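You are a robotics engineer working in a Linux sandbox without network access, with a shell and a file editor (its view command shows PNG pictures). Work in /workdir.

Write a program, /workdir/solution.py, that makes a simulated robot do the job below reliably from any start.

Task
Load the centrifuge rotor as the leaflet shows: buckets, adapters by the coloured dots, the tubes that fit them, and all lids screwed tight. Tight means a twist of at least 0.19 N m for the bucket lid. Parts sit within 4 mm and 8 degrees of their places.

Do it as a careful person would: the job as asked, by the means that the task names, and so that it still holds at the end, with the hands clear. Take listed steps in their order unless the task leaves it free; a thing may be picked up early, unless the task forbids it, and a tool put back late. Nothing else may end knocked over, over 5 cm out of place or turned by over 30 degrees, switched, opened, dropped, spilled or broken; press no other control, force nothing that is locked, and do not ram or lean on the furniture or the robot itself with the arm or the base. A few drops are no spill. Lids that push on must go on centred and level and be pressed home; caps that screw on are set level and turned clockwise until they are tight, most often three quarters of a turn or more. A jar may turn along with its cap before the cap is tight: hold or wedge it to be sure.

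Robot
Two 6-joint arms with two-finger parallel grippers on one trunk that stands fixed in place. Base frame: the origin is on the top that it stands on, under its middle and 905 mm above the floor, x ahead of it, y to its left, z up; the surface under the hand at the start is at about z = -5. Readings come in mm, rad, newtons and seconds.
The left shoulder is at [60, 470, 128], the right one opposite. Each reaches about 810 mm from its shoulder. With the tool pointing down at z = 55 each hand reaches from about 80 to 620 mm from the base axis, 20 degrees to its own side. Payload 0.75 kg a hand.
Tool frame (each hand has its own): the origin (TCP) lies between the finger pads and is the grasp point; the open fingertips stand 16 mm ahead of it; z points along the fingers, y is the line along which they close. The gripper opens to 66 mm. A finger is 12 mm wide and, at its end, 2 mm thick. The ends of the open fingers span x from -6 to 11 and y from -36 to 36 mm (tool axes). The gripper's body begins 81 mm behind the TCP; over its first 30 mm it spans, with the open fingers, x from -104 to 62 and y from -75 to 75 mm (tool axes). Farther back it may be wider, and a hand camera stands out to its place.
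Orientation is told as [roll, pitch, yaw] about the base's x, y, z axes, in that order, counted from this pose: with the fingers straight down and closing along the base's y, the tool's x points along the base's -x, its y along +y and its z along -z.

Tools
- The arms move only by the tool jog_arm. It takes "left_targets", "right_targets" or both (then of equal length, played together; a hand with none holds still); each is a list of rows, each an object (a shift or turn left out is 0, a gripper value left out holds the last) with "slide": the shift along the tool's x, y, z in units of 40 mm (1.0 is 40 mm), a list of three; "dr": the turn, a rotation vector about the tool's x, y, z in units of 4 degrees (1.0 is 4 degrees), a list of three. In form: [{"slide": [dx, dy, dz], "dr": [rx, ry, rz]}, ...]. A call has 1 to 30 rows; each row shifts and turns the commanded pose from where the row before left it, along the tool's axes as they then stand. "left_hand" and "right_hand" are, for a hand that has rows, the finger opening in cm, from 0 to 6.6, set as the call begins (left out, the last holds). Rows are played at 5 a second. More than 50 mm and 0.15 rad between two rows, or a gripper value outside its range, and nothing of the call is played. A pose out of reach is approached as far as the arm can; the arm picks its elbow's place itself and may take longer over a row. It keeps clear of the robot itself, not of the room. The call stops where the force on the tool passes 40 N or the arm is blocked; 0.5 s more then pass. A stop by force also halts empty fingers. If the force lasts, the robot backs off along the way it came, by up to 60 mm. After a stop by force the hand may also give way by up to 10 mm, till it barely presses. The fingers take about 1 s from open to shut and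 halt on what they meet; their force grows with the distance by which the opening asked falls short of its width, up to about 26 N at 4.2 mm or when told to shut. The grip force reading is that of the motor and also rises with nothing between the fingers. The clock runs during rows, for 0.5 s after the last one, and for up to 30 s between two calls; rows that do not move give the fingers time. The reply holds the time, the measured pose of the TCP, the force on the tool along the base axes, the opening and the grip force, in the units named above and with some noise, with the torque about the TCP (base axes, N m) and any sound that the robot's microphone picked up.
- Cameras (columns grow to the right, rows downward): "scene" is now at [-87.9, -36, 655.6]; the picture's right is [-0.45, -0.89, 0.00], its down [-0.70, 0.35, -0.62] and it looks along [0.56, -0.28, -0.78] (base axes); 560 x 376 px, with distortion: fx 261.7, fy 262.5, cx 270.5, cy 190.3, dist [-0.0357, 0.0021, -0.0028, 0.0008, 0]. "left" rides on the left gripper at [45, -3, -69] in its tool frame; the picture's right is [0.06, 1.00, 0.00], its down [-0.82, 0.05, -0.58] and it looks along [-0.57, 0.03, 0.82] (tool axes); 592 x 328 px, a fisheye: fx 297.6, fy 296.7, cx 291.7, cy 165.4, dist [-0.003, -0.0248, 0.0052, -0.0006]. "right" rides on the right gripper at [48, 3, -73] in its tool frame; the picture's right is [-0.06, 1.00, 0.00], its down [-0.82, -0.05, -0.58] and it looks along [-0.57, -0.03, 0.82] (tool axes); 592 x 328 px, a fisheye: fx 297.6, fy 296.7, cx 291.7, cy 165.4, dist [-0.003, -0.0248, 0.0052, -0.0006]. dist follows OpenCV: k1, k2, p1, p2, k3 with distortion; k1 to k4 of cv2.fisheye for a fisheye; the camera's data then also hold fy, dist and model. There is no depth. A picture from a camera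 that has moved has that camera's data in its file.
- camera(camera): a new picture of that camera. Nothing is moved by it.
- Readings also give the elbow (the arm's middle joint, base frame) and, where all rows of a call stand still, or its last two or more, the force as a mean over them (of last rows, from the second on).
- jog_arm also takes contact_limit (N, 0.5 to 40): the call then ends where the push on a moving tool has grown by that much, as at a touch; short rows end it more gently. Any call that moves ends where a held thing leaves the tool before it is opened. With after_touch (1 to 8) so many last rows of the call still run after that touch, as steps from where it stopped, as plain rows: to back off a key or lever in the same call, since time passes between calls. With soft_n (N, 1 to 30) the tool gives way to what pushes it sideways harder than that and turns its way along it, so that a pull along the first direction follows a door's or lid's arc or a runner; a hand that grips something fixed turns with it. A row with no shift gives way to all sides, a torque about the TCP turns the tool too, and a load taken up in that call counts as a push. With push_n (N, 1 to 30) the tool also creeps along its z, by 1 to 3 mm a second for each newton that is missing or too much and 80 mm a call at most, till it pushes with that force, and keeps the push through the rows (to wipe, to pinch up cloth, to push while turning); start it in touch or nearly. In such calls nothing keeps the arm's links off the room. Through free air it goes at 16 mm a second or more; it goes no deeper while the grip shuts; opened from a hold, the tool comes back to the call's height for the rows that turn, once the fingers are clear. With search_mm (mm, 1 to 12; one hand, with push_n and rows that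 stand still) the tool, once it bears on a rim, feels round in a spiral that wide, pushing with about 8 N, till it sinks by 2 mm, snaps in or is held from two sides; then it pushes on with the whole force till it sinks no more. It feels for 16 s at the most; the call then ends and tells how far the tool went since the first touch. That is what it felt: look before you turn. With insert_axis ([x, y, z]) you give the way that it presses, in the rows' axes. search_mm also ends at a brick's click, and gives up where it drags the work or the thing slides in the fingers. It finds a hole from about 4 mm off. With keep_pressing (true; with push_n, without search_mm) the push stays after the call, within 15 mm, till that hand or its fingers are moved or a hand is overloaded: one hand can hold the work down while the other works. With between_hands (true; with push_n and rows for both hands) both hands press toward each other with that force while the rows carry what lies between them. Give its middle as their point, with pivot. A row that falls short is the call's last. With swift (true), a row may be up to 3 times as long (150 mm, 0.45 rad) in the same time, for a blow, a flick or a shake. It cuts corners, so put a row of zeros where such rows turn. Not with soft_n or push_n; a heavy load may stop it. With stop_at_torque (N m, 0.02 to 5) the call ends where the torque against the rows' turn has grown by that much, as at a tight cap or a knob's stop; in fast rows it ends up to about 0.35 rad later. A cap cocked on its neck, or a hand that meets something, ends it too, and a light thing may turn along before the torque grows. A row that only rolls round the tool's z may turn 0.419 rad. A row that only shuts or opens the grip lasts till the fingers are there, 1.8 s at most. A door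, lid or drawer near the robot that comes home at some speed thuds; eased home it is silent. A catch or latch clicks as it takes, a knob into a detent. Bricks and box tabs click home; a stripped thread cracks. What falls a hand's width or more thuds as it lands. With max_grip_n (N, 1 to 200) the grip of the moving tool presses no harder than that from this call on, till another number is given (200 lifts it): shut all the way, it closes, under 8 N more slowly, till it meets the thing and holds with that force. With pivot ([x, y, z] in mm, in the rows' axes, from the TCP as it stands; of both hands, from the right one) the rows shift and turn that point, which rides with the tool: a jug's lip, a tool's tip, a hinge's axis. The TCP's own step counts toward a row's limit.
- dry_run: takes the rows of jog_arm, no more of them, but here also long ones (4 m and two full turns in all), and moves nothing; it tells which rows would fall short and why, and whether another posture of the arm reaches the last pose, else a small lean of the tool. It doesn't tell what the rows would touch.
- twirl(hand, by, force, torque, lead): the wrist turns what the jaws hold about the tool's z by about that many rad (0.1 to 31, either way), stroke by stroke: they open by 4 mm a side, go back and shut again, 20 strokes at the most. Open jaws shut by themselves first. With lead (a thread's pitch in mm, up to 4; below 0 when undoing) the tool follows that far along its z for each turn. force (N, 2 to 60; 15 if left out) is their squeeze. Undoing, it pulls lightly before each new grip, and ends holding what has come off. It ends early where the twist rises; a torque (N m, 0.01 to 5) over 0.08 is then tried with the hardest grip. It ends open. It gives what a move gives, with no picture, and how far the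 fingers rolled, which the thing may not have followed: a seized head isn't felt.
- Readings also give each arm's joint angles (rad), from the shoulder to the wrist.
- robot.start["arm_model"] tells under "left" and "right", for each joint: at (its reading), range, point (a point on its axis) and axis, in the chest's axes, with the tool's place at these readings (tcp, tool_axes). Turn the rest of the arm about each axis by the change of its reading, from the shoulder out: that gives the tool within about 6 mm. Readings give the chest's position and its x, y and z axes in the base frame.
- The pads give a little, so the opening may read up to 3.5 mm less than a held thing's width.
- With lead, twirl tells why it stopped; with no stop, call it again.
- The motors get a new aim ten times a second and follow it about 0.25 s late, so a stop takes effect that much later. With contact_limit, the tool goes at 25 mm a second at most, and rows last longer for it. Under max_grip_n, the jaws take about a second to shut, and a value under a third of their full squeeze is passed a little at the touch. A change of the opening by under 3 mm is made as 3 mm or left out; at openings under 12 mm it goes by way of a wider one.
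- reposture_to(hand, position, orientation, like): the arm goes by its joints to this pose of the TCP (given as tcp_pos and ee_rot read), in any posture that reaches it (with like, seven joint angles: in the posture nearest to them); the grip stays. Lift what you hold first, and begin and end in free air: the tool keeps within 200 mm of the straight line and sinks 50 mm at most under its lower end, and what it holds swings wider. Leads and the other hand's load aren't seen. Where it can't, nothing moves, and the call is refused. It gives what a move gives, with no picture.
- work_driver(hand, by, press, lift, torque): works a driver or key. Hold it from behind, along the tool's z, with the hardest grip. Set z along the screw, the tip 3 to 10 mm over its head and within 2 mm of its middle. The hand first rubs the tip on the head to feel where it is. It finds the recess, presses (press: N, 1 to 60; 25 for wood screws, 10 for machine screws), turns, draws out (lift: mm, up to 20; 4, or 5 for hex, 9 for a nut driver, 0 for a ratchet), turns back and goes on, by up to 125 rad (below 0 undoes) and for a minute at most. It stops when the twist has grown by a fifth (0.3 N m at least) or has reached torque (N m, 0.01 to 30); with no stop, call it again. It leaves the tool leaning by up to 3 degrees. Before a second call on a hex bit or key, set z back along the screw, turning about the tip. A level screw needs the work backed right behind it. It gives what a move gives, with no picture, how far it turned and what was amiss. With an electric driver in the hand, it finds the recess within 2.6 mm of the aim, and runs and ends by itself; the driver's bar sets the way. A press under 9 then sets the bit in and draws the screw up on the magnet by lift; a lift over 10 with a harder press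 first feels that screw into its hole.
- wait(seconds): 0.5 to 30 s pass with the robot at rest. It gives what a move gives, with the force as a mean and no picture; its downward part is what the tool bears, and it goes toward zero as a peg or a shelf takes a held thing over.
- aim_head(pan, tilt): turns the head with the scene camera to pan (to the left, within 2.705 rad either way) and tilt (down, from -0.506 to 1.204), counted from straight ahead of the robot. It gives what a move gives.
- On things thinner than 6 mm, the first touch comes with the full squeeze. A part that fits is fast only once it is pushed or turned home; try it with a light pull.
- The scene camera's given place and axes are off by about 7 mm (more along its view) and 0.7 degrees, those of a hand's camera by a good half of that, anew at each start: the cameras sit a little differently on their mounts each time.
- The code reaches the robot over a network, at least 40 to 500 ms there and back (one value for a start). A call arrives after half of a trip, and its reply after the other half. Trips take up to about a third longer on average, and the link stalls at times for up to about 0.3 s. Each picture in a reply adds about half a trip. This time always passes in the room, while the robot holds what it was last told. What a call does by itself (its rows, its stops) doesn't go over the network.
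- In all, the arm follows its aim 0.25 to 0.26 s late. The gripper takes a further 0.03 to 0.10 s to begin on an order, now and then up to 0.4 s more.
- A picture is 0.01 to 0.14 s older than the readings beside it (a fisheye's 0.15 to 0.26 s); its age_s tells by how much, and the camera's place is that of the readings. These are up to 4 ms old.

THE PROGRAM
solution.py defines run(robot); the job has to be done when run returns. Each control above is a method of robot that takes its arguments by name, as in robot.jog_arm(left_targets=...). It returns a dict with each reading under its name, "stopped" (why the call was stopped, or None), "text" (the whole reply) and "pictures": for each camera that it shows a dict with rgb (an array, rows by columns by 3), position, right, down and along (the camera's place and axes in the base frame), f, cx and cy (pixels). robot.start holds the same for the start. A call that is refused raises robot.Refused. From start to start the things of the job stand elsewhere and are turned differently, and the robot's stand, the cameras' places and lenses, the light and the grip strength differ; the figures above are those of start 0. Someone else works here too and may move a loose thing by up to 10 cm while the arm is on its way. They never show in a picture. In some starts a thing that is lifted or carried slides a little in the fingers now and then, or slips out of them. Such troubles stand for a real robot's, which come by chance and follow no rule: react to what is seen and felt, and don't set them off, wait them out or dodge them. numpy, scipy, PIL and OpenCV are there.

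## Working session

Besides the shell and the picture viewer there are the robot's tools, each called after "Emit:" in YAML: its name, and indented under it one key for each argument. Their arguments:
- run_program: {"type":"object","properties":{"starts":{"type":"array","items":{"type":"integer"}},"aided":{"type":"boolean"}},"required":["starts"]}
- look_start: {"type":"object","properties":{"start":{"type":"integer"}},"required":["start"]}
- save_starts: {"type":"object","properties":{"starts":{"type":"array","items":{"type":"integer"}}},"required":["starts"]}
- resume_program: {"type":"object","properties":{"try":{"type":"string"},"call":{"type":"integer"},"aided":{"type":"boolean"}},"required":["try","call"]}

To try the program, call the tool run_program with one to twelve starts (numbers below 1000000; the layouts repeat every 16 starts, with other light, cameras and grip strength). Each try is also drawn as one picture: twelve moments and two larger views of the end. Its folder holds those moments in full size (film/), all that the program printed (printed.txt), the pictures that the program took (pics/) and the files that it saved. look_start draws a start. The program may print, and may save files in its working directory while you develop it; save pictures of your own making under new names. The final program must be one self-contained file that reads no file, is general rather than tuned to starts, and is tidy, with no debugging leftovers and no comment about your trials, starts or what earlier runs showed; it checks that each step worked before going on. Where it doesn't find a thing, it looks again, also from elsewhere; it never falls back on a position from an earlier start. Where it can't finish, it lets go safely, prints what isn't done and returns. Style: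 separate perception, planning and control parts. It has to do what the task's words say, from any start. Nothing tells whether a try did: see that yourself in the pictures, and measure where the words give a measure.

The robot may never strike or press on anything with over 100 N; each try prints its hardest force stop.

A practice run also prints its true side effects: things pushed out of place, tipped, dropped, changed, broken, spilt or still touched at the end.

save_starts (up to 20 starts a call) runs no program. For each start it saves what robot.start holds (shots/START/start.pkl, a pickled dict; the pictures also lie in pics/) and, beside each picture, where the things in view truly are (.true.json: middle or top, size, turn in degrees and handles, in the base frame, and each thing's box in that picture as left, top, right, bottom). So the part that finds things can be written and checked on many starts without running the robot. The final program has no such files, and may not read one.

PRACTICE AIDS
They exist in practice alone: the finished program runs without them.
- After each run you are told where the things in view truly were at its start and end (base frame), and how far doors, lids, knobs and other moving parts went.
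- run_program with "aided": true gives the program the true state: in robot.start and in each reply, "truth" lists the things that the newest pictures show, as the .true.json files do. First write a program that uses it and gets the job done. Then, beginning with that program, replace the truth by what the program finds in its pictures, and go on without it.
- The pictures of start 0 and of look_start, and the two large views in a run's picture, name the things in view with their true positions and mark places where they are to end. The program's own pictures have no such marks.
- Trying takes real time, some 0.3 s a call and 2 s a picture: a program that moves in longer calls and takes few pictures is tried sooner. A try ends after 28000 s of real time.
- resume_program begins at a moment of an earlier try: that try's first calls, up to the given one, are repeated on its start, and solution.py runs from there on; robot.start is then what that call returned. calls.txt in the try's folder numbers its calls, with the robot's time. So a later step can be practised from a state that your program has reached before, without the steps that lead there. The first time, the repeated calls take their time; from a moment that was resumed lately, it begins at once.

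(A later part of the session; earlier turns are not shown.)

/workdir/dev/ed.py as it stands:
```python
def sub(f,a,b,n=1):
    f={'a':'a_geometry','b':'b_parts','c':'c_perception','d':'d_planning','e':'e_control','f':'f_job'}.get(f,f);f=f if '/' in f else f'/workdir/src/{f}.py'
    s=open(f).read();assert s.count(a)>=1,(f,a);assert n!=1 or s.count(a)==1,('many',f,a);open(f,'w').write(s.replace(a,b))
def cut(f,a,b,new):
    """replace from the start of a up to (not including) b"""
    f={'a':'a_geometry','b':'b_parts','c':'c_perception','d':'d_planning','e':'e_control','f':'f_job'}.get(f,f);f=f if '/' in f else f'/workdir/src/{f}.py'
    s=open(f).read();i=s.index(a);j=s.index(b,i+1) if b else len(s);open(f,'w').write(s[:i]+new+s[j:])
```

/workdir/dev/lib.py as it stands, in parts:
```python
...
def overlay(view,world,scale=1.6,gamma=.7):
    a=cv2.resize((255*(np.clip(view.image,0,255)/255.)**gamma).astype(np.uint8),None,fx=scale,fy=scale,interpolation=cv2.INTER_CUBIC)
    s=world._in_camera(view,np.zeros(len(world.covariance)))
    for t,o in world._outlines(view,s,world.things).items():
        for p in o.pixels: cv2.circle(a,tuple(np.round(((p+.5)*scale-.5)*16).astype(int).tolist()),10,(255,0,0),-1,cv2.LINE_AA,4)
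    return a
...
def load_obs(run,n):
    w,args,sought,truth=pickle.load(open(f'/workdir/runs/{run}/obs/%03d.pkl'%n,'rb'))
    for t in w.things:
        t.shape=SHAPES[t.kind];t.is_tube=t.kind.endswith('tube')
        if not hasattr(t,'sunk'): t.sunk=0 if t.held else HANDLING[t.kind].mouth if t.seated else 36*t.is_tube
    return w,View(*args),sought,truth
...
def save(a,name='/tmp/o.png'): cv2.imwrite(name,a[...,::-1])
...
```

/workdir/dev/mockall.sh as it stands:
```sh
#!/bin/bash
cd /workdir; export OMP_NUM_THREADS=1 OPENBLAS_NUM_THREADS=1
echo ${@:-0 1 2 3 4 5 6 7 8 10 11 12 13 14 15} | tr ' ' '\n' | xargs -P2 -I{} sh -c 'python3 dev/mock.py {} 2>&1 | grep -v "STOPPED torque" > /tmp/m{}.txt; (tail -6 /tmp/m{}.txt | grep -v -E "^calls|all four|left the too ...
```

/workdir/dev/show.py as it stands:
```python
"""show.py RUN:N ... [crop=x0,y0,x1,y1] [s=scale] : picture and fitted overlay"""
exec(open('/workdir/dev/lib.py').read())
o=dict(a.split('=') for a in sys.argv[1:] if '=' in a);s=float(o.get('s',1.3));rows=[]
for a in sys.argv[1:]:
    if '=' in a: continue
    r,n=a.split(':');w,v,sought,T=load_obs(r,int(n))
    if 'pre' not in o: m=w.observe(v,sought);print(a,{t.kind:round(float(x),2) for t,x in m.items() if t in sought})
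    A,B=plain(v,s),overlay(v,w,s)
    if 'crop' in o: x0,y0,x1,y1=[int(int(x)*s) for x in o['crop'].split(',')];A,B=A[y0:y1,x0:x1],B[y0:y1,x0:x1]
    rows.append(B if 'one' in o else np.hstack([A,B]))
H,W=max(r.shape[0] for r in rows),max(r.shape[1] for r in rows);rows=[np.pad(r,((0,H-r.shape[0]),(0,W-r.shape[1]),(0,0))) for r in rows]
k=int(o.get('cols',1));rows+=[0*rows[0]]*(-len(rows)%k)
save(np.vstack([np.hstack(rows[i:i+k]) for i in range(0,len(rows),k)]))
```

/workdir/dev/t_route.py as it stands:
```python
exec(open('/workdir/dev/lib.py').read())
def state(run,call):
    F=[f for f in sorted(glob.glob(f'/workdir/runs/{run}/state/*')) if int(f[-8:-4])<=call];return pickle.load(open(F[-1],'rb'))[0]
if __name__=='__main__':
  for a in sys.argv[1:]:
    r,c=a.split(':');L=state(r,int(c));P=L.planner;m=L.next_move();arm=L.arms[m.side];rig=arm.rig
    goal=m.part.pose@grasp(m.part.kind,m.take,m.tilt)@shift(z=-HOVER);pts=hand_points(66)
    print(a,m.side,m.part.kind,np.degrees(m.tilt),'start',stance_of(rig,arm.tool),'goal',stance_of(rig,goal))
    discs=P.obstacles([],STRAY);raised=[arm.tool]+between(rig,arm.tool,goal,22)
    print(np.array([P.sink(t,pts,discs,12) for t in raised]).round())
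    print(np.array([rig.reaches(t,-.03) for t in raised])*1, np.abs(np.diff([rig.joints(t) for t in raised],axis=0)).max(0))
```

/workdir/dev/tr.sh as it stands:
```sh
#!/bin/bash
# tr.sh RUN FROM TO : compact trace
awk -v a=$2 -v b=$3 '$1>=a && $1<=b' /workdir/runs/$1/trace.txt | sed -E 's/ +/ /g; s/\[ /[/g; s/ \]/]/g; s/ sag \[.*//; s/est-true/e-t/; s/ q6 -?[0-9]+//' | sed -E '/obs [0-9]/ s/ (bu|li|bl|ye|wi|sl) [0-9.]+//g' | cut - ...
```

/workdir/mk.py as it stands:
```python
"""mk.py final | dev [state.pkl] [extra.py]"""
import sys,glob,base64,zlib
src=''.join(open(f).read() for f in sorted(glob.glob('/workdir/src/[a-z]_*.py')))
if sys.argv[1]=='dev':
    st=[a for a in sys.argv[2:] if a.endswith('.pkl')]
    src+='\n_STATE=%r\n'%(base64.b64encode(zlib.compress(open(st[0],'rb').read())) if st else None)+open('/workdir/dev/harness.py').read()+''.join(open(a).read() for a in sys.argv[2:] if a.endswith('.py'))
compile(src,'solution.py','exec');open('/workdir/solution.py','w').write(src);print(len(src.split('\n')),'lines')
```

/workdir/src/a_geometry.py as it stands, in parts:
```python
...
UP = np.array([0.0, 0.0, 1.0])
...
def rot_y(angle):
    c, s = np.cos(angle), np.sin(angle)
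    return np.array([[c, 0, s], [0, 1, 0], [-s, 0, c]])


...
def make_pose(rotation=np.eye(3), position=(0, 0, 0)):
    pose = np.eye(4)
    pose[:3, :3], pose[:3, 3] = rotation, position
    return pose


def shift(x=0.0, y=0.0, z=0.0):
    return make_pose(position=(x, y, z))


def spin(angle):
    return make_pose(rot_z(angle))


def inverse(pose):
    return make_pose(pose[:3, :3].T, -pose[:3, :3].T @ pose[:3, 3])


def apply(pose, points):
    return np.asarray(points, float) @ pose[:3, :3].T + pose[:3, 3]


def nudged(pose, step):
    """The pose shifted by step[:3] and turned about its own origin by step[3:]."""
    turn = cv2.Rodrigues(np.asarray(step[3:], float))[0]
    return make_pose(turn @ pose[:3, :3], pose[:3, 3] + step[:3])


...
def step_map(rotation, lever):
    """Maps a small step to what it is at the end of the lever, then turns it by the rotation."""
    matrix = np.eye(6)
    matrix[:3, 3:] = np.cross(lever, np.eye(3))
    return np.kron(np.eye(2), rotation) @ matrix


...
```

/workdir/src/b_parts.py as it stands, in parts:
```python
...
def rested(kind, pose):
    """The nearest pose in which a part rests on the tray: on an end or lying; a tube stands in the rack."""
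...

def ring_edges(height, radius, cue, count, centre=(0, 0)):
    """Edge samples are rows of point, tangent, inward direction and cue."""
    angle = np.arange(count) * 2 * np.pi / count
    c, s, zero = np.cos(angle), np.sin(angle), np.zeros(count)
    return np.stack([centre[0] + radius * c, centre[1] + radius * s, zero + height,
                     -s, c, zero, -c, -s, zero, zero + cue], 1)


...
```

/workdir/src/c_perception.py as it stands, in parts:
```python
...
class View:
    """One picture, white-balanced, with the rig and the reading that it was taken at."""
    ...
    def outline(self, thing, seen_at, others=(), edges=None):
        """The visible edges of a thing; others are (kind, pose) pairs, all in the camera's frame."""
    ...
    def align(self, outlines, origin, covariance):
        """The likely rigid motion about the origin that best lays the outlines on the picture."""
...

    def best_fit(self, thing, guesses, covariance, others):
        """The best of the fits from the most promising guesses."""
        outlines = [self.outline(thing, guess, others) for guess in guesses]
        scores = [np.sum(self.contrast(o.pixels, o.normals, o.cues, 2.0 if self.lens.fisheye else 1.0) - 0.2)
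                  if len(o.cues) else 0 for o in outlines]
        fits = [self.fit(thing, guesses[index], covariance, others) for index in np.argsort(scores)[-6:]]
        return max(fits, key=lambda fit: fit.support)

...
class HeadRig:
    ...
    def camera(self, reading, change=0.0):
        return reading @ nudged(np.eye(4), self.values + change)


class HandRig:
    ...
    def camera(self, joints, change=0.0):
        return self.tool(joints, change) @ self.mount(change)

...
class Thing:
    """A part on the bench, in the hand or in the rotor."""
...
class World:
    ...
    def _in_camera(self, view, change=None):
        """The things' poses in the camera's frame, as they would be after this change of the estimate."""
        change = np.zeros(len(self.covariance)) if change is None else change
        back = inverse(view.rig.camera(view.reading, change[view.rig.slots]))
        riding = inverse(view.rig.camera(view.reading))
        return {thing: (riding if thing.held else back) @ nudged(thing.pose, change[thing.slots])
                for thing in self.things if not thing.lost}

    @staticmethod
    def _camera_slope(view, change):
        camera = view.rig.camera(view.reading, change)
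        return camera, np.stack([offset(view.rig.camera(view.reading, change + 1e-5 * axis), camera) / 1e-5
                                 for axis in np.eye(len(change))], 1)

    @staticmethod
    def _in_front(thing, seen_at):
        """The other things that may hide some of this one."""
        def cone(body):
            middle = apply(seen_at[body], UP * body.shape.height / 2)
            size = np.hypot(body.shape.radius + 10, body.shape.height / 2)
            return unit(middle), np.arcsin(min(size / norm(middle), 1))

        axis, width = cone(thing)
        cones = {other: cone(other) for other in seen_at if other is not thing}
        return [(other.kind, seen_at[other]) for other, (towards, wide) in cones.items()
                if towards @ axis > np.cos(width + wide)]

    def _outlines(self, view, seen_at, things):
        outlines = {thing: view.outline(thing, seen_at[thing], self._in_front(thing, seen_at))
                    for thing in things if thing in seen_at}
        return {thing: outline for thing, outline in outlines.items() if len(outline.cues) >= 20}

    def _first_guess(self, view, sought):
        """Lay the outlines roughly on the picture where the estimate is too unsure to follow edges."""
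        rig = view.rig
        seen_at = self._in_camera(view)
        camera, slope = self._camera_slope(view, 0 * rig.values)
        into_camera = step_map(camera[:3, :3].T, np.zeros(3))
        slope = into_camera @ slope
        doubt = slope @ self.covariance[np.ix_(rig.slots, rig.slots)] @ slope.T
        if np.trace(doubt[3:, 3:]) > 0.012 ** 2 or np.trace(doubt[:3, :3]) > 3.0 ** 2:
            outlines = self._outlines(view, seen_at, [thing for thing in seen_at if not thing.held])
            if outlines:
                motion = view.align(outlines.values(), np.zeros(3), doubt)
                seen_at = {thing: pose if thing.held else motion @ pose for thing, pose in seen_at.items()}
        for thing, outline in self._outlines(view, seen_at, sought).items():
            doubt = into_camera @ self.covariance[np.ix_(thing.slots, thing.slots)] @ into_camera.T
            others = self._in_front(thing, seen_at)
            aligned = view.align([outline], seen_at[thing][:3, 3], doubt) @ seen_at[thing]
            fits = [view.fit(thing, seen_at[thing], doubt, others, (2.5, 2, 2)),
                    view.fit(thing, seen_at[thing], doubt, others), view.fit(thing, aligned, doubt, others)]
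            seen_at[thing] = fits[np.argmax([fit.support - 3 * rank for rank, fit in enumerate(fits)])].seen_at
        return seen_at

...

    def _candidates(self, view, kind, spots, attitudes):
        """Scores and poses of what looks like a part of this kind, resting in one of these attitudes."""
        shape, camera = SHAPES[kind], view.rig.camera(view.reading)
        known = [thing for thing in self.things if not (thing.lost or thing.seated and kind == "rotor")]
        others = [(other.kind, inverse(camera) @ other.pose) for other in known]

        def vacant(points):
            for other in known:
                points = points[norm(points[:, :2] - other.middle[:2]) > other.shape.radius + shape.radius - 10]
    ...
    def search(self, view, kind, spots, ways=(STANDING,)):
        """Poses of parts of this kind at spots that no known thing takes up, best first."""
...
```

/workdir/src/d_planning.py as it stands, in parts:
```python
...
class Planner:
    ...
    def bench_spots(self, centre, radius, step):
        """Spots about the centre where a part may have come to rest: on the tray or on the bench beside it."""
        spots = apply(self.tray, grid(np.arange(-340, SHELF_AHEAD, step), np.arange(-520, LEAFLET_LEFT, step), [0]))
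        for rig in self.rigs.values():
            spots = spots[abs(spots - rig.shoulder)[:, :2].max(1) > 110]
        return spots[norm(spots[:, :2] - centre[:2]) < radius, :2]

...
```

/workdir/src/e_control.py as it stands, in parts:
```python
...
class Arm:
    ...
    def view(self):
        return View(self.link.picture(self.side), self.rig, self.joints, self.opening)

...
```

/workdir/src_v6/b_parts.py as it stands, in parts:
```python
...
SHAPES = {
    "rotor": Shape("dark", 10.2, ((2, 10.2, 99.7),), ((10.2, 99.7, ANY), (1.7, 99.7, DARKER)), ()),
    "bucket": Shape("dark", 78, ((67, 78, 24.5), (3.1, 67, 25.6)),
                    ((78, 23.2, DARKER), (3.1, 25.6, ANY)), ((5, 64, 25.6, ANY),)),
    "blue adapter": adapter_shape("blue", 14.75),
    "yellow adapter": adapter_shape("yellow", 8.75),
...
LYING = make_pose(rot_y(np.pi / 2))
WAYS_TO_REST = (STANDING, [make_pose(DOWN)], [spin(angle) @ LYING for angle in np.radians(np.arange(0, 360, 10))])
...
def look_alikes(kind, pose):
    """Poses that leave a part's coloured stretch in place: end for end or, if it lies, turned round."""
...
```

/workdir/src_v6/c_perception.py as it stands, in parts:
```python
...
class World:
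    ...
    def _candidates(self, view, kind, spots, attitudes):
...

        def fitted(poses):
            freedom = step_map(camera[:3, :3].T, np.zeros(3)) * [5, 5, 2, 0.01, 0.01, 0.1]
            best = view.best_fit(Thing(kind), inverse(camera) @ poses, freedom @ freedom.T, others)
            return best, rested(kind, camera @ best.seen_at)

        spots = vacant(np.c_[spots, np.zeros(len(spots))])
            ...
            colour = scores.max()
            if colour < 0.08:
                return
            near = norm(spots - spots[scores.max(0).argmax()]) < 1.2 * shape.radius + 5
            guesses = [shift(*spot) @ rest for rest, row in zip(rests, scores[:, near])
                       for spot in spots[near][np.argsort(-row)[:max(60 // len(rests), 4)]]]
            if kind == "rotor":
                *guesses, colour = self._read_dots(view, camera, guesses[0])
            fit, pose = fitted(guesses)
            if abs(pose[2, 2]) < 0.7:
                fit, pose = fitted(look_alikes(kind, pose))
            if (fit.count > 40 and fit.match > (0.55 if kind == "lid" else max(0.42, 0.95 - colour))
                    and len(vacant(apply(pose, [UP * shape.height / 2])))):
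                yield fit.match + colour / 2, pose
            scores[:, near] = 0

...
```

View /tmp/o.png

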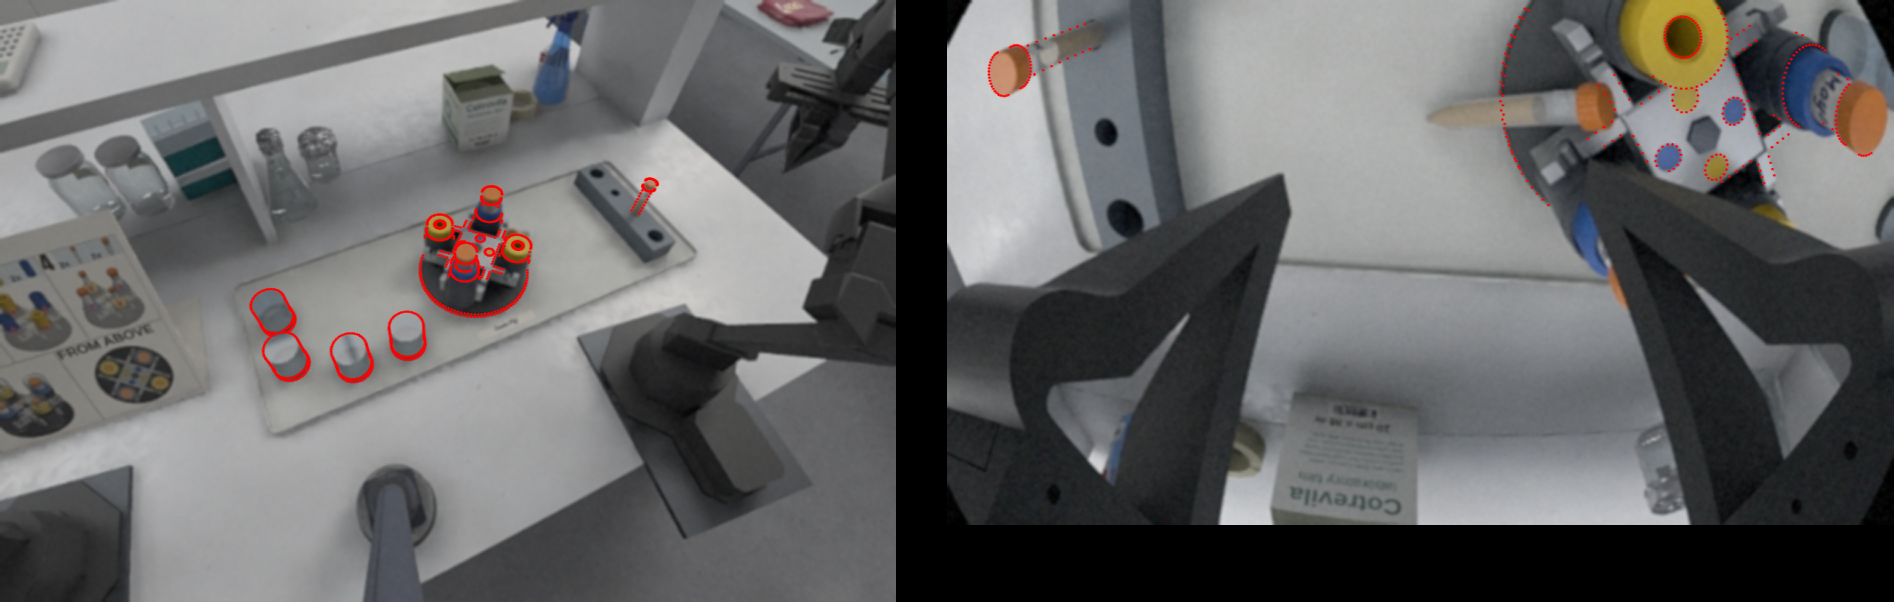

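```bash
cd /workdir && cat > /tmp/e1.py <<'E'
exec(open('/workdir/dev/ed.py').read())
sub('b','''def ring_edges(''','''def propped(kind, pose):
    """Poses of a lying part with either of its ends propped up on something, such as the tray's rim."""
    across = np.cross(pose[:3, 2], UP)
    return [nudged(pose @ shift(z=pivot), np.r_[0, 0, 0, across * way * angle]) @ shift(z=-pivot)
            for pivot, way in ((0, 1), (SHAPES[kind].height, -1)) for angle in (0.1, 0.2, 0.3)]


def ring_edges(''')
sub('c','''        def fitted(poses):
            freedom = step_map(camera[:3, :3].T, np.zeros(3)) * [5, 5, 2, 0.01, 0.01, 0.1]
            best = view.best_fit(Thing(kind), inverse(camera) @ poses, freedom @ freedom.T, others)
            return best, rested(kind, camera @ best.seen_at)
''','''        def fitted(poses, lean=0.01):
            freedom = step_map(camera[:3, :3].T, np.zeros(3)) * [5, 5, 2, lean, lean, 0.1]
            best = view.best_fit(Thing(kind), inverse(camera) @ poses, freedom @ freedom.T, others)
            return best, rested(kind, camera @ best.seen_at)
''')
sub('c','''                fit, pose = fitted(look_alikes(kind, pose))
''','''                fit, pose = fitted(look_alikes(kind, pose))
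                raised, _ = fitted(propped(kind, pose), 0.05)
                if raised.support > fit.support + 15:
                    fit, pose = raised, camera @ raised.seen_at
''')
E
python3 /tmp/e1.py && time python3 dev/t_search.py 021_start3:430:460 021_start15:322:335 021_start10:411:421 021_start7:416:430
```

```text
021_start3:430:460: S163 li (t103 d145) OK103/-8; h164 li (t103 d5); h165 li (t103 d131) x; h167 li (t103 d88) x x; h170 li (t103 d216); h171 li (t103 d101); h172 li (t103 d209); h173 li (t103 d182)
021_start15:322:335: S116 sl (t88 d60) OK90/-82; h117 sl (t88 d50) OK90/-84
021_start10:411:421: S141 wi (t88 d102) OK90/149; h142 wi (t88 d52) OK90/149
021_start7:416:430: S148 li (t90 d61) OK90/44 x x; h149 li (t90 d4) OK90/43
real	1m43.216s
user	2m47.785s
sys	0m2.631s
```

```bash
cd /workdir && cat > dev/t_prop.py <<'E'
_n=__name__;__name__='x';exec(open('/workdir/dev/t_route.py').read());__name__=_n
L=state('021_start3',439);w,v,_,T=load_obs('021_start3',164);cam=v.rig.camera(v.reading)
bf=View.best_fit
def b(self,thing,guesses,cov,others):
    f=bf(self,thing,guesses,cov,others);p=cam@f.seen_at;print(len(guesses),'match %.2f count %d sup %.1f'%(f.match,f.count,f.support),apply(p,UP*30.6),p[:3,2]);return f
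View.best_fit=b
print(w.search(v,'lid',L.planner.bench_spots(np.array([169,-133.]),50,4),WAYS_TO_REST[2:]))
E
python3 dev/t_prop.py
```

```text
144 match 0.35 count 118 sup -12.1 [ 174.74 -136.53   26.82] [1.   0.03 0.  ]
180 match 0.35 count 118 sup -11.3 [ 175.04 -136.87   26.4 ] [ 1.    0.03 -0.  ]
6 match 0.45 count 118 sup -0.4 [ 176.22 -135.22   29.94] [ 1.    0.   -0.08]
144 match 0.29 count 96 sup -15.0 [153.96 -99.07  27.88] [ 0.98 -0.18 -0.  ]
180 match 0.29 count 95 sup -15.5 [154.23 -98.39  27.12] [ 0.98 -0.2  -0.01]
6 match 0.25 count 98 sup -19.2 [155.16 -97.36  33.26] [ 0.95 -0.22 -0.2 ]
144 match 0.28 count 136 sup -22.5 [ 182.48 -174.09   26.4 ] [1.   0.04 0.01]
180 match 0.30 count 136 sup -20.5 [ 182.44 -174.87   26.64] [1.   0.03 0.01]
6 match 0.27 count 112 sup -19.9 [ 183.77 -170.62   34.52] [0.96 0.07 0.27]
144 match 0.27 count 107 sup -19.3 [ 133.71 -144.88   27.22] [-0.98 -0.2   0.  ]
180 match 0.31 count 105 sup -14.9 [ 133.64 -145.72   26.6 ] [-0.98 -0.19  0.01]
6 match 0.30 count 126 sup -19.0 [ 132.95 -144.95   31.13] [-0.99 -0.14 -0.06]
[]
```

```bash
cd /workdir && cat >> dev/t_prop.py <<'E'
View.best_fit=bf
print([x for x in T if x['name']=='bucket lid'][0])
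others=[(o.kind,inverse(cam)@o.pose) for o in w.things if not o.lost];th=Thing('lid')
p=shift(175,-136.9,27)@spin(.03)@LYING@shift(z=-30.6);s=inverse(cam)@p
for d in ([5,5,5,.15,.15,.15],[3,3,5,.1,.1,.1]):
    fr=step_map(cam[:3,:3].T,np.zeros(3))*d;C=fr@fr.T
    a=v.align([v.outline(th,s,others)],apply(s,UP*30),C)@s;f=v.fit(th,a,C,others);q=cam@f.seen_at;print(f.match,f.count,apply(q,UP*30.6),q[:3,2])
    f=v.fit(th,s,C,others,(9,6,4,2.5,2));q=cam@f.seen_at;print(f.match,f.count,apply(q,UP*30.6),q[:3,2])
p=shift(174,-136,34)@spin(-.15)@make_pose(rot_y(np.radians(103)))@shift(z=-30.6);f=v.fit(th,inverse(cam)@p,C,others);q=cam@f.seen_at;print(f.match,f.count,apply(q,UP*30.6),q[:3,2])
t=[t for t in w.things if t.lost][0];t.pose=q;t.misses=0;save(overlay(v,w,3)[:600,500:1400])
E
python3 dev/t_prop.py | tail -6
```

```text
{'name': 'bucket lid', 'centre': [173.0, -137.0, 37.0], 'size': [57.0, 57.0, 62.0], 'yaw': -99.0, 'tilt': 103, 'foot_top_z': [-2.0, 75.0]}
0.8101199377041811 120 [ 169.84 -134.12   30.97] [ 0.97 -0.13 -0.23]
0.39750429814498184 119 [ 176.07 -138.94   23.26] [ 1.   -0.   -0.04]
0.805728534668156 120 [ 169.84 -134.03   31.11] [ 0.97 -0.13 -0.23]
0.39621816466577525 119 [ 176.01 -138.76   23.48] [ 1.   -0.   -0.04]
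0.37202800378496986 117 [ 170.58 -132.82   34.61] [ 0.95 -0.14 -0.26]
```

View /tmp/o.png

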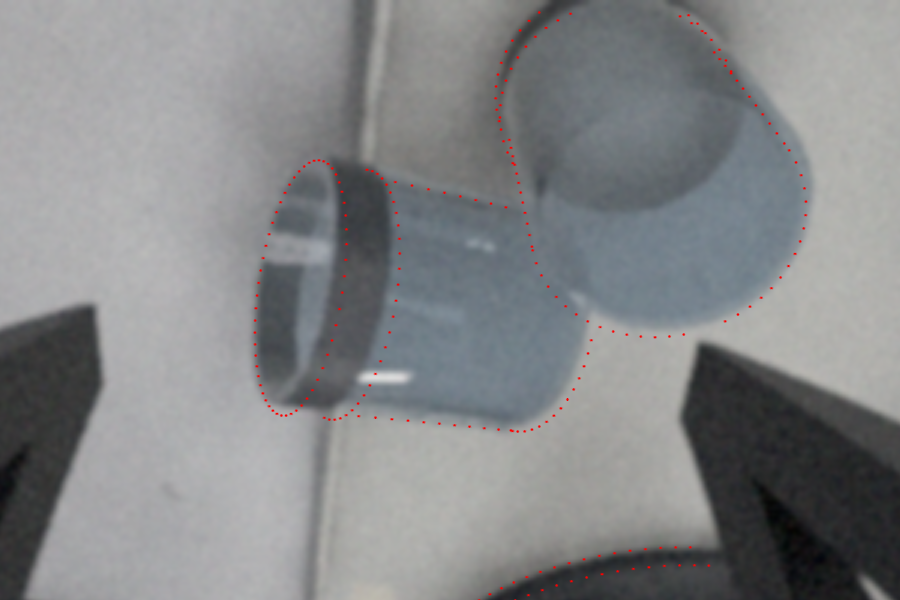

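```bash
cd /workdir && cp src_v6/* src/ && cat > /tmp/e1.py <<'E'
exec(open('/workdir/dev/ed.py').read())
sub('c','''    def best_fit(self''','''    def wide_fit(self, thing, seen_at, covariance, others):
        """Fit one thing whose edges may lie far from where they are expected."""
        outline = self.outline(thing, seen_at, others)
        if len(outline.cues):
            seen_at = self.align([outline], seen_at[:3, 3], covariance) @ seen_at
        return self.fit(thing, seen_at, covariance, others)

    def best_fit(self''')
sub('c','''        for thing, outline in self._outlines(view, seen_at, sought).items():
''','''        for thing in self._outlines(view, seen_at, sought):
''')
sub('c','''            aligned = view.align([outline], seen_at[thing][:3, 3], doubt) @ seen_at[thing]
            fits = [view.fit(thing, seen_at[thing], doubt, others, (2.5, 2, 2)),
                    view.fit(thing, seen_at[thing], doubt, others), view.fit(thing, aligned, doubt, others)]
''','''            fits = [view.fit(thing, seen_at[thing], doubt, others, (2.5, 2, 2)),
                    view.fit(thing, seen_at[thing], doubt, others),
                    view.wide_fit(thing, seen_at[thing], doubt, others)]
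''')
sub('c','''        def fitted(poses):
            freedom = step_map(camera[:3, :3].T, np.zeros(3)) * [5, 5, 2, 0.01, 0.01, 0.1]
            best = view.best_fit(Thing(kind), inverse(camera) @ poses, freedom @ freedom.T, others)
            return best, rested(kind, camera @ best.seen_at)

''','')
sub('c','''            fit, pose = fitted(guesses)
            if abs(pose[2, 2]) < 0.7:
                fit, pose = fitted(look_alikes(kind, pose))
''','''            fit, pose = self._fit_resting(view, Thing(kind), guesses, others)
''')
sub('c','''    def _candidates(self''','''    @staticmethod
    def _fit_resting(view, part, guesses, others):
        """The best fit of a part that rests about as in one of the guesses, and its pose by that fit."""
        camera = view.rig.camera(view.reading)
        freedom = step_map(camera[:3, :3].T, np.zeros(3)) * [5, 5, 2, 0.01, 0.01, 0.1]

        def level_fit(poses):
            best = view.best_fit(part, inverse(camera) @ poses, freedom @ freedom.T, others)
            return best, rested(part.kind, camera @ best.seen_at)

        fit, pose = level_fit(guesses)
        if abs(pose[2, 2]) < 0.7:
            fit, pose = level_fit(look_alikes(part.kind, pose))
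        if view.lens.fisheye and 0.25 < fit.match < 0.55:
            # From close by, it shows when a part is propped up on something, such as the tray's rim.
            propped = view.wide_fit(part, fit.seen_at, np.diag(np.repeat([5, 0.12], 3) ** 2), others)
            if propped.match > 0.62:
                return propped, camera @ propped.seen_at
        return fit, pose

    def _candidates(self''')
E
python3 /tmp/e1.py && time python3 dev/t_search.py 021_start3:430:460 021_start15:322:335 021_start10:411:421 021_start7:416:430 021_start2:391:402
```

```text
021_start3:430:460: S163 li (t103 d145) OK90/-7; h164 li (t103 d5); h165 li (t103 d131) x; h167 li (t103 d88) x x; h170 li (t103 d216); h171 li (t103 d101); h172 li (t103 d209); h173 li (t103 d182)
021_start15:322:335: S116 sl (t88 d60) OK90/-82; h117 sl (t88 d50) OK90/-84
021_start10:411:421: S141 wi (t88 d102) OK90/149; h142 wi (t88 d52) OK90/149
021_start7:416:430: S148 li (t90 d61) OK90/44; h149 li (t90 d4) OK90/43 x
021_start2:391:402: S143 sl (t48 d49); h144 sl (t48 d47); h145 sl (t48 d71)
real	1m37.225s
user	2m49.043s
sys	0m3.600s
```

```bash
cd /workdir && cat > dev/t_prop.py <<'E'
_n=__name__;__name__='x';exec(open('/workdir/dev/t_route.py').read());__name__=_n
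L=state('021_start3',439);w,v,_,T=load_obs('021_start3',164);cam=v.rig.camera(v.reading)
others=[(o.kind,inverse(cam)@o.pose) for o in w.things if not o.lost];th=Thing('lid');rg=np.random.default_rng(0)
for org in (0,30):
  for d in ([5,.12],[4,.1],[3,.15]):
    C=np.diag(np.repeat(d,3)**2.);R=[];R2=[]
    for k in range(10):
        p=nudged(shift(175,-136.9,27)@spin(.03)@LYING,rg.normal(size=6)*[1,1,1,.01,.01,.03])@shift(z=-30.6);s=inverse(cam)@p
        for out in (R,R2):
            a=v.align([v.outline(th,s,others)],apply(s,UP*org),C)@s;f=v.fit(th,a,C,others);out.append(f.match);s=f.seen_at
    print(org,d,np.array(R),np.array(R2))
E
python3 dev/t_prop.py
```

```text
0 [5, 0.12] [0.53 0.54 0.79 0.78 0.49 0.52 0.63 0.81 0.81 0.78] [0.52 0.51 0.78 0.78 0.51 0.51 0.81 0.78 0.78 0.78]
0 [4, 0.1] [0.51 0.54 0.52 0.8  0.64 0.8  0.51 0.52 0.54 0.52] [0.52 0.52 0.52 0.78 0.78 0.78 0.52 0.52 0.53 0.52]
0 [3, 0.15] [0.52 0.5  0.77 0.8  0.52 0.78 0.77 0.79 0.77 0.51] [0.51 0.51 0.78 0.81 0.51 0.8  0.79 0.81 0.8  0.52]
30 [5, 0.12] [0.78 0.77 0.8  0.64 0.53 0.79 0.77 0.8  0.52 0.78] [0.79 0.78 0.78 0.79 0.77 0.77 0.78 0.77 0.79 0.78]
30 [4, 0.1] [0.8  0.8  0.79 0.81 0.79 0.8  0.79 0.82 0.78 0.63] [0.78 0.78 0.78 0.78 0.78 0.8  0.79 0.79 0.77 0.78]
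30 [3, 0.15] [0.79 0.81 0.79 0.8  0.81 0.79 0.81 0.8  0.8  0.81] [0.78 0.77 0.78 0.78 0.79 0.77 0.79 0.77 0.78 0.78]
```

```bash
cd /workdir && cat > /tmp/e1.py <<'E'
exec(open('/workdir/dev/ed.py').read())
sub('c','''    def wide_fit(self, thing, seen_at, covariance, others):
        """Fit one thing whose edges may lie far from where they are expected."""
''','''    def wide_fit(self, thing, seen_at, covariance, others, pivot=0.0):
        """Fit one thing that may be far off, shifted and turned about this height of its axis."""
''')
sub('c','self.align([outline], seen_at[:3, 3], covariance)','self.align([outline], apply(seen_at, UP * pivot), covariance)')
sub('c','''np.diag(np.repeat([5, 0.12], 3) ** 2), others)''','''np.diag(np.repeat([3.5, 0.13], 3) ** 2), others,
                                    np.mean(part.shape.coloured))''')
E
python3 /tmp/e1.py && time python3 dev/t_search.py 021_start3:430:460 021_start7:416:430 021_start12:434:490
```

```text
021_start3:430:460: S163 li (t103 d145) OK90/-7; h164 li (t103 d5) OK103/-8; h165 li (t103 d131) x; h167 li (t103 d88) x x; h170 li (t103 d216) x; h171 li (t103 d101); h172 li (t103 d209) x; h173 li (t103 d182)
021_start7:416:430: S148 li (t90 d61) OK90/44; h149 li (t90 d4) OK90/43
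021_start12:434:490: S148 li (t90 d211) OK90/-9; h149 li (t90 d5) OK90/-9; S157 li (t0 d170) OK0/0; h158 li (t0 d17) OK0/-0; S166 li (t90 d205) OK90/93; h167 li (t90 d17)
real	2m5.633s
user	3m34.969s
sys	0m3.006s
```

```bash
cd /workdir && dev/tr.sh 021_start12 455 540 | grep -E "> take|search|SETB|DROP|lid moved" | cut -c1-200 | head -50; python3 dev/show.py 021_start12:167 021_start12:168 one=1 pre=1 s=1.6 cols=2
```

```text
 455 lid moved [-0.3 0.1 0.1] [0.1 0.2 -0.1] at [317.1 123. 23.9] e-t [4.2 -1.1 -1.5] tilt 0.2/1 yaw -79
 459 SOUND DEVDROP lid [379.6 38.2 74.] 0.0
 459 SETBACK the left arm stopped: stopped in row 1: the held thing left the tool
 465 obs 157 search lid [256.6 -77.4] [383.6 37.7 30.6] ax [-0. 0. 1.]
 467 obs 158 search lid [363.9 34.4] [384.5 38.6 30.6] ax [-0. -0. 1.]
 469 lid moved [-0.7 -0.1 1.] [0. -2. 0.] at [383.8 38.6 1.] e-t [2.7 -1.5 0.6] tilt 2.0/0 yaw -141
 471 lid moved [-0.3 -0.5 -0.3] [-1.9 1.5 -0.3] at [383.5 38.1 0.7] e-t [3.2 -1. 0.3] tilt 1.9/0 yaw -141
 472 > take left lid tilt 0 cost 1.11 slot [184.0, -7.0, 1]
 474 lid moved [0.9 0.7 0.4] [1.3 -1. 0.2] at [384.5 38.7 0.8] e-t [3.7 -1.1 0.4] tilt 1.5/0 yaw -141
 476 lid moved [0.5 0.2 0.1] [0.1 -0.6 0.] at [385. 38.9 0.9] e-t [3.9 -1. 0.5] tilt 2.1/0 yaw -141
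 480 lid moved [-0.5 -0.2 -0.3] [-0.7 0.9 -0.] at [382.2 38. 26.7] e-t [3.6 -1.5 -0.7] tilt 1.5/0 yaw -141
 481 SOUND DROP lid from [381.6 38.5 57.3] hand x [-0.7 0.7]
 481 SETBACK the left arm stopped: stopped in row 5 (left hand): the held thing left the tool; the commanded pose is now the measured one
 487 obs 166 search lid [255.3 -79.] [381.2 85.3 27.2] ax [-0.1 1. 0.]
 489 obs 167 search lid [359.2 80.7]
 491 obs 168 search lid [358.8 32.9] [380. 85.2 27.2] ax [-0.1 1. 0.]
 496 lid moved [-1.6 -1.1 2.] [-1.2 -0. -2.] at [380.2 53.5 29.2] e-t [4.5 -2.9 -0.5] tilt 91.2/90 yaw -177
 501 lid moved [-0.4 1. -1.3] [0.8 0. 1.5] at [379.8 54.5 27.9] e-t [3.3 -2. -1.3] tilt 90.3/90 yaw -177
 504 > take right lid tilt 60 cost 4.63 slot [268.0, 38.0, 1]
 507 lid moved [0.1 0.7 -0.4] [0. 0.3 0.3] at [262.9 74.9 27.6] e-t [3.1 -2.8 -1.8] tilt 90.6/90 yaw -99
 509 lid moved [0.1 1. 0.7] [-0.2 -1.1 -0.4] at [263. 75.9 28.3] e-t [3.2 -2. -0.5] tilt 89.5/90 yaw -99
 513 lid moved [-1. 0.7 -0.7] [0.3 0.4 0.9] at [260.6 74.9 51.6] e-t [2.9 -1.4 -0.4] tilt 90.0/90 yaw -99
 515 lid moved [0.1 -0.6 -0.5] [-0.1 -0.3 0.] at [267.5 40.7 24.5] e-t [2.4 -1.5 -0.9] tilt 0.4/1 yaw -131
 520 lid moved [-0.3 -0.4 0.5] [-0.6 3. -0.] at [268.6 37.6 0.5] e-t [4.2 -2. 0.] tilt 3.1/0 yaw -131
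 521 > take right lid tilt -120 cost 37.91 slot [314.0, 9.0, 0]
 524 lid moved [-0.2 -0.4 1.8] [-0.8 -0. 0.2] at [379.9 54.4 30.3] e-t [3.3 -2. 1.2] tilt 90.1/90 yaw -177
 526 lid moved [1.3 -0.3 -1.5] [-1.7 -0.1 0.1] at [381.2 54.1 28.8] e-t [4.5 -2.4 -1.2] tilt 91.8/90 yaw -177
 530 lid moved [-0.1 0.2 -0.] [0.3 0. -0.1] at [381.6 52.8 55.8] e-t [3.2 -1.7 -1.] tilt 91.5/90 yaw -177
 533 lid moved [-0. -0.2 0.2] [0.1 0. -0.1] at [313.8 9.7 50.1] e-t [2. -1.2 -1.1] tilt 90.4/89 yaw 60
 538 lid moved [1. 0.5 0.8] [0. 0.1 -0.5] at [315.7 11.4 28.] e-t [1.8 -3.6 -1.] tilt 90.1/90 yaw 59
 539 > take right lid tilt 60 cost 3.96 slot [404.0, -45.0, 1]
```

View /tmp/o.png

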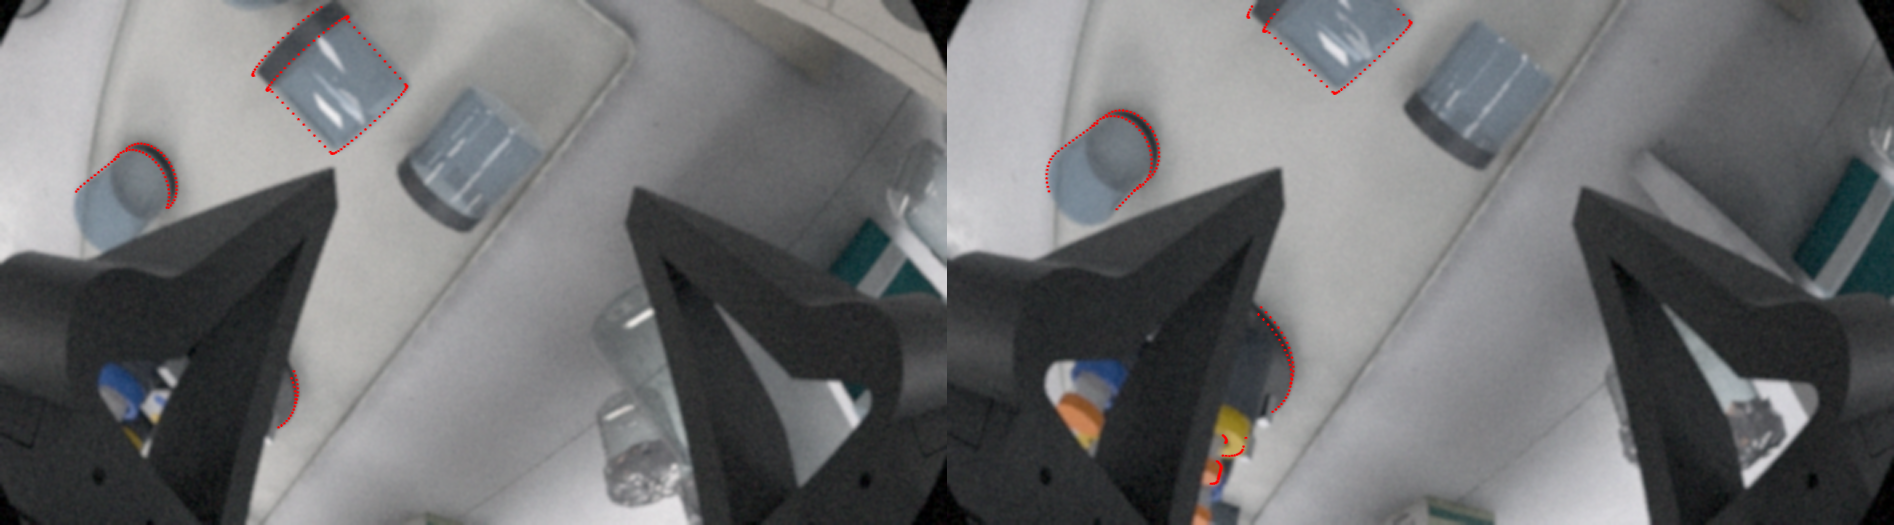

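```bash
cd /workdir && sed -n 430,436p runs/021_start3/calls.txt | cut -c1-140; python3 mk.py dev runs/021_start3/state/0432.pkl
```

```text
430 887.7 s jog_arm
431 888.5 s jog_arm
432 890.8 s jog_arm
433 890.9 s camera
434 894.7 s jog_arm
435 898.0 s jog_arm
436 898.1 s camera
2190 lines
```

Emit:
resume_program:
  try: "021_start3"
  call: 432
  aided: true

```text
start 3: the program ran to its end; ended at 1441 s after 217 calls; force stops 0; side effects: none; picture: runs/022_start3/film.png
truly, at the start (base frame, mm): rotor bucket middle [311.0, -169.0, 42.0], turned 7.0 degrees; tube adapter middle [294.0, -509.0, 48.0], turned -83.0 degrees; wide culture tube middle [282.0, -682.0, 65.0], turned -83.0 degrees; rotor bucket middle [298.0, -70.0, 42.0], turned 7.0 degrees; tube adapter middle [383.0, -498.0, 48.0], turned -83.0 degrees; slim culture tube middle [344.0, -674.0, 65.0], turned -83.0 degrees; rotor bucket middle [400.0, -158.0, 42.0], turned 7.0 degrees; tube adapter middle [393.0, -577.0, 48.0], turned -83.0 degrees; wide culture tube middle [467.0, -658.0, 65.0], turned -83.0 degrees; rotor bucket middle [388.0, -59.0, 42.0], turned 7.0 degrees; tube adapter middle [304.0, -588.0, 48.0], turned -83.0 degrees; slim culture tube middle [405.0, -666.0, 65.0], turned -83.0 degrees; bucket lid middle [222.0, -180.0, 34.0], turned -83.0 degrees; bucket lid middle [210.0, -86.0, 34.0], turned -83.0 degrees; bucket lid middle [242.0, 14.0, 34.0], turned -83.0 degrees; bucket lid middle [332.0, 25.0, 34.0], turned -83.0 degrees
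truly, at the end (base frame, mm): rotor bucket middle [292.0, -392.0, 54.0], turned 51.0 degrees; tube adapter middle [280.0, -295.0, 64.0], turned -33.0 degrees; wide culture tube middle [389.0, -378.0, 83.0], turned -16.0 degrees; rotor bucket middle [388.0, -378.0, 54.0], turned -39.0 degrees; tube adapter middle [375.0, -284.0, 64.0], turned -46.0 degrees; slim culture tube middle [291.0, -393.0, 83.0], turned -30.0 degrees; rotor bucket middle [280.0, -294.0, 54.0], turned -39.0 degrees; tube adapter middle [388.0, -378.0, 64.0], turned -49.0 degrees; wide culture tube middle [281.0, -295.0, 83.0], turned -3.0 degrees; rotor bucket middle [375.0, -284.0, 54.0], turned 51.0 degrees; tube adapter middle [292.0, -392.0, 64.0], turned -31.0 degrees; slim culture tube middle [376.0, -284.0, 83.0], turned -16.0 degrees; bucket lid middle [388.0, -378.0, 115.0], turned -135.0 degrees; bucket lid middle [375.0, -284.0, 115.0], turned 136.0 degrees; bucket lid middle [292.0, -392.0, 115.0], turned 136.0 degrees; bucket lid middle [280.0, -294.0, 115.0], turned 166.0 degrees
The rotor is loaded and all four lids are tight.
calls 649 wall 1601
```

```bash
cd /workdir; grep -E "> take|SETB|turned" runs/022_start3/trace.txt | cut -c1-150; rm -rf src_v6; cp -r src src_v6; python3 mk.py dev && dev/mockall.sh 0 5 6 13_liu5_lil6 | cut -c1-200
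```

```text
 446    > take right lid tilt -120 cost 38.25 slot [173.0, -149.0, 0]
 462    > take right lid tilt 60 cost 4.64 slot [197.0, -165.0, 1]
 480    > take right lid tilt 0 cost 0.00 slot 3
 504        turned 262 False
 520        turned 546 True
 524    > take right lid tilt 0 cost 0.00 slot 1
 549        turned 249 False
 564        turned 543 True
 568    > take right lid tilt 5 cost 0.12 slot 2
 588        turned 254 False
 604        turned 539 True
 608    > take right lid tilt 0 cost 0.30 slot 0
 628        turned 249 False
 644        turned 539 True
2190 lines
start 0 robot s 903 cpu 19 in rotor 16 turns [9.27, 9.27, 9.25, 9.27]
r:bu0>2 r:bu0>0 r:bu0>1 r:bu10>3 r:bl0>0 r:bl0>2 r:ye0>3 r:ye0>1 r:wi0>0 r:wi0>2 r:sl0>3 r:sl0>1 r:li0>3 r:li0>0 r:li10>1 l:li0>T1 r:li0>2 
start 6 robot s 987 cpu 15 in rotor 16 turns [9.27, 9.25, 9.27, 9.27]
l:bu5>3 l:bu0>2 l:bu0>0 l:bu0>1 r:ye0>T1 l:bl15>0 r:ye10>3 r:ye0>T1 l:ye0>1 r:bl0>2 r:wi35>0 r:sl30>1 r:sl15>3 r:wi10>2 l:li10>3 l:li0>2 l:li0>0 l:li0>1 
start 5 robot s 1061 cpu 39 in rotor 16 turns [9.25, 9.27, 9.27, 9.27]
r:bu25>T1 r:bu10>0 l:bu0>T1 r:bu20>3 l:bu25>2 l:bu0>1 r:bl15>0 r:bl0>2 r:ye0>1 r:ye0>3 r:wi20>0 r:sl10>1 r:sl5>3 r:wi0>2 r:li15>0 l:li0>T1 l:li5>1 r:li0>2 l:li0>T1 r:li0>3 
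start 13_liu5_lil6 robot s 988 cpu 31 in rotor 16 turns [9.27, 9.27, 9.27, 9.27]
r:bu0>2 r:bu0>0 r:bu0>1 r:bu0>3 r:ye0>1 r:ye0>3 r:bl0>0 r:bl0>2 r:wi0>0 r:wi0>2 r:sl0>1 r:sl0>3 r:li0>3 r:li135>T0 r:li60>T1 r:li0>3 r:li0>0 r:li0>1 r:li0>2 
```

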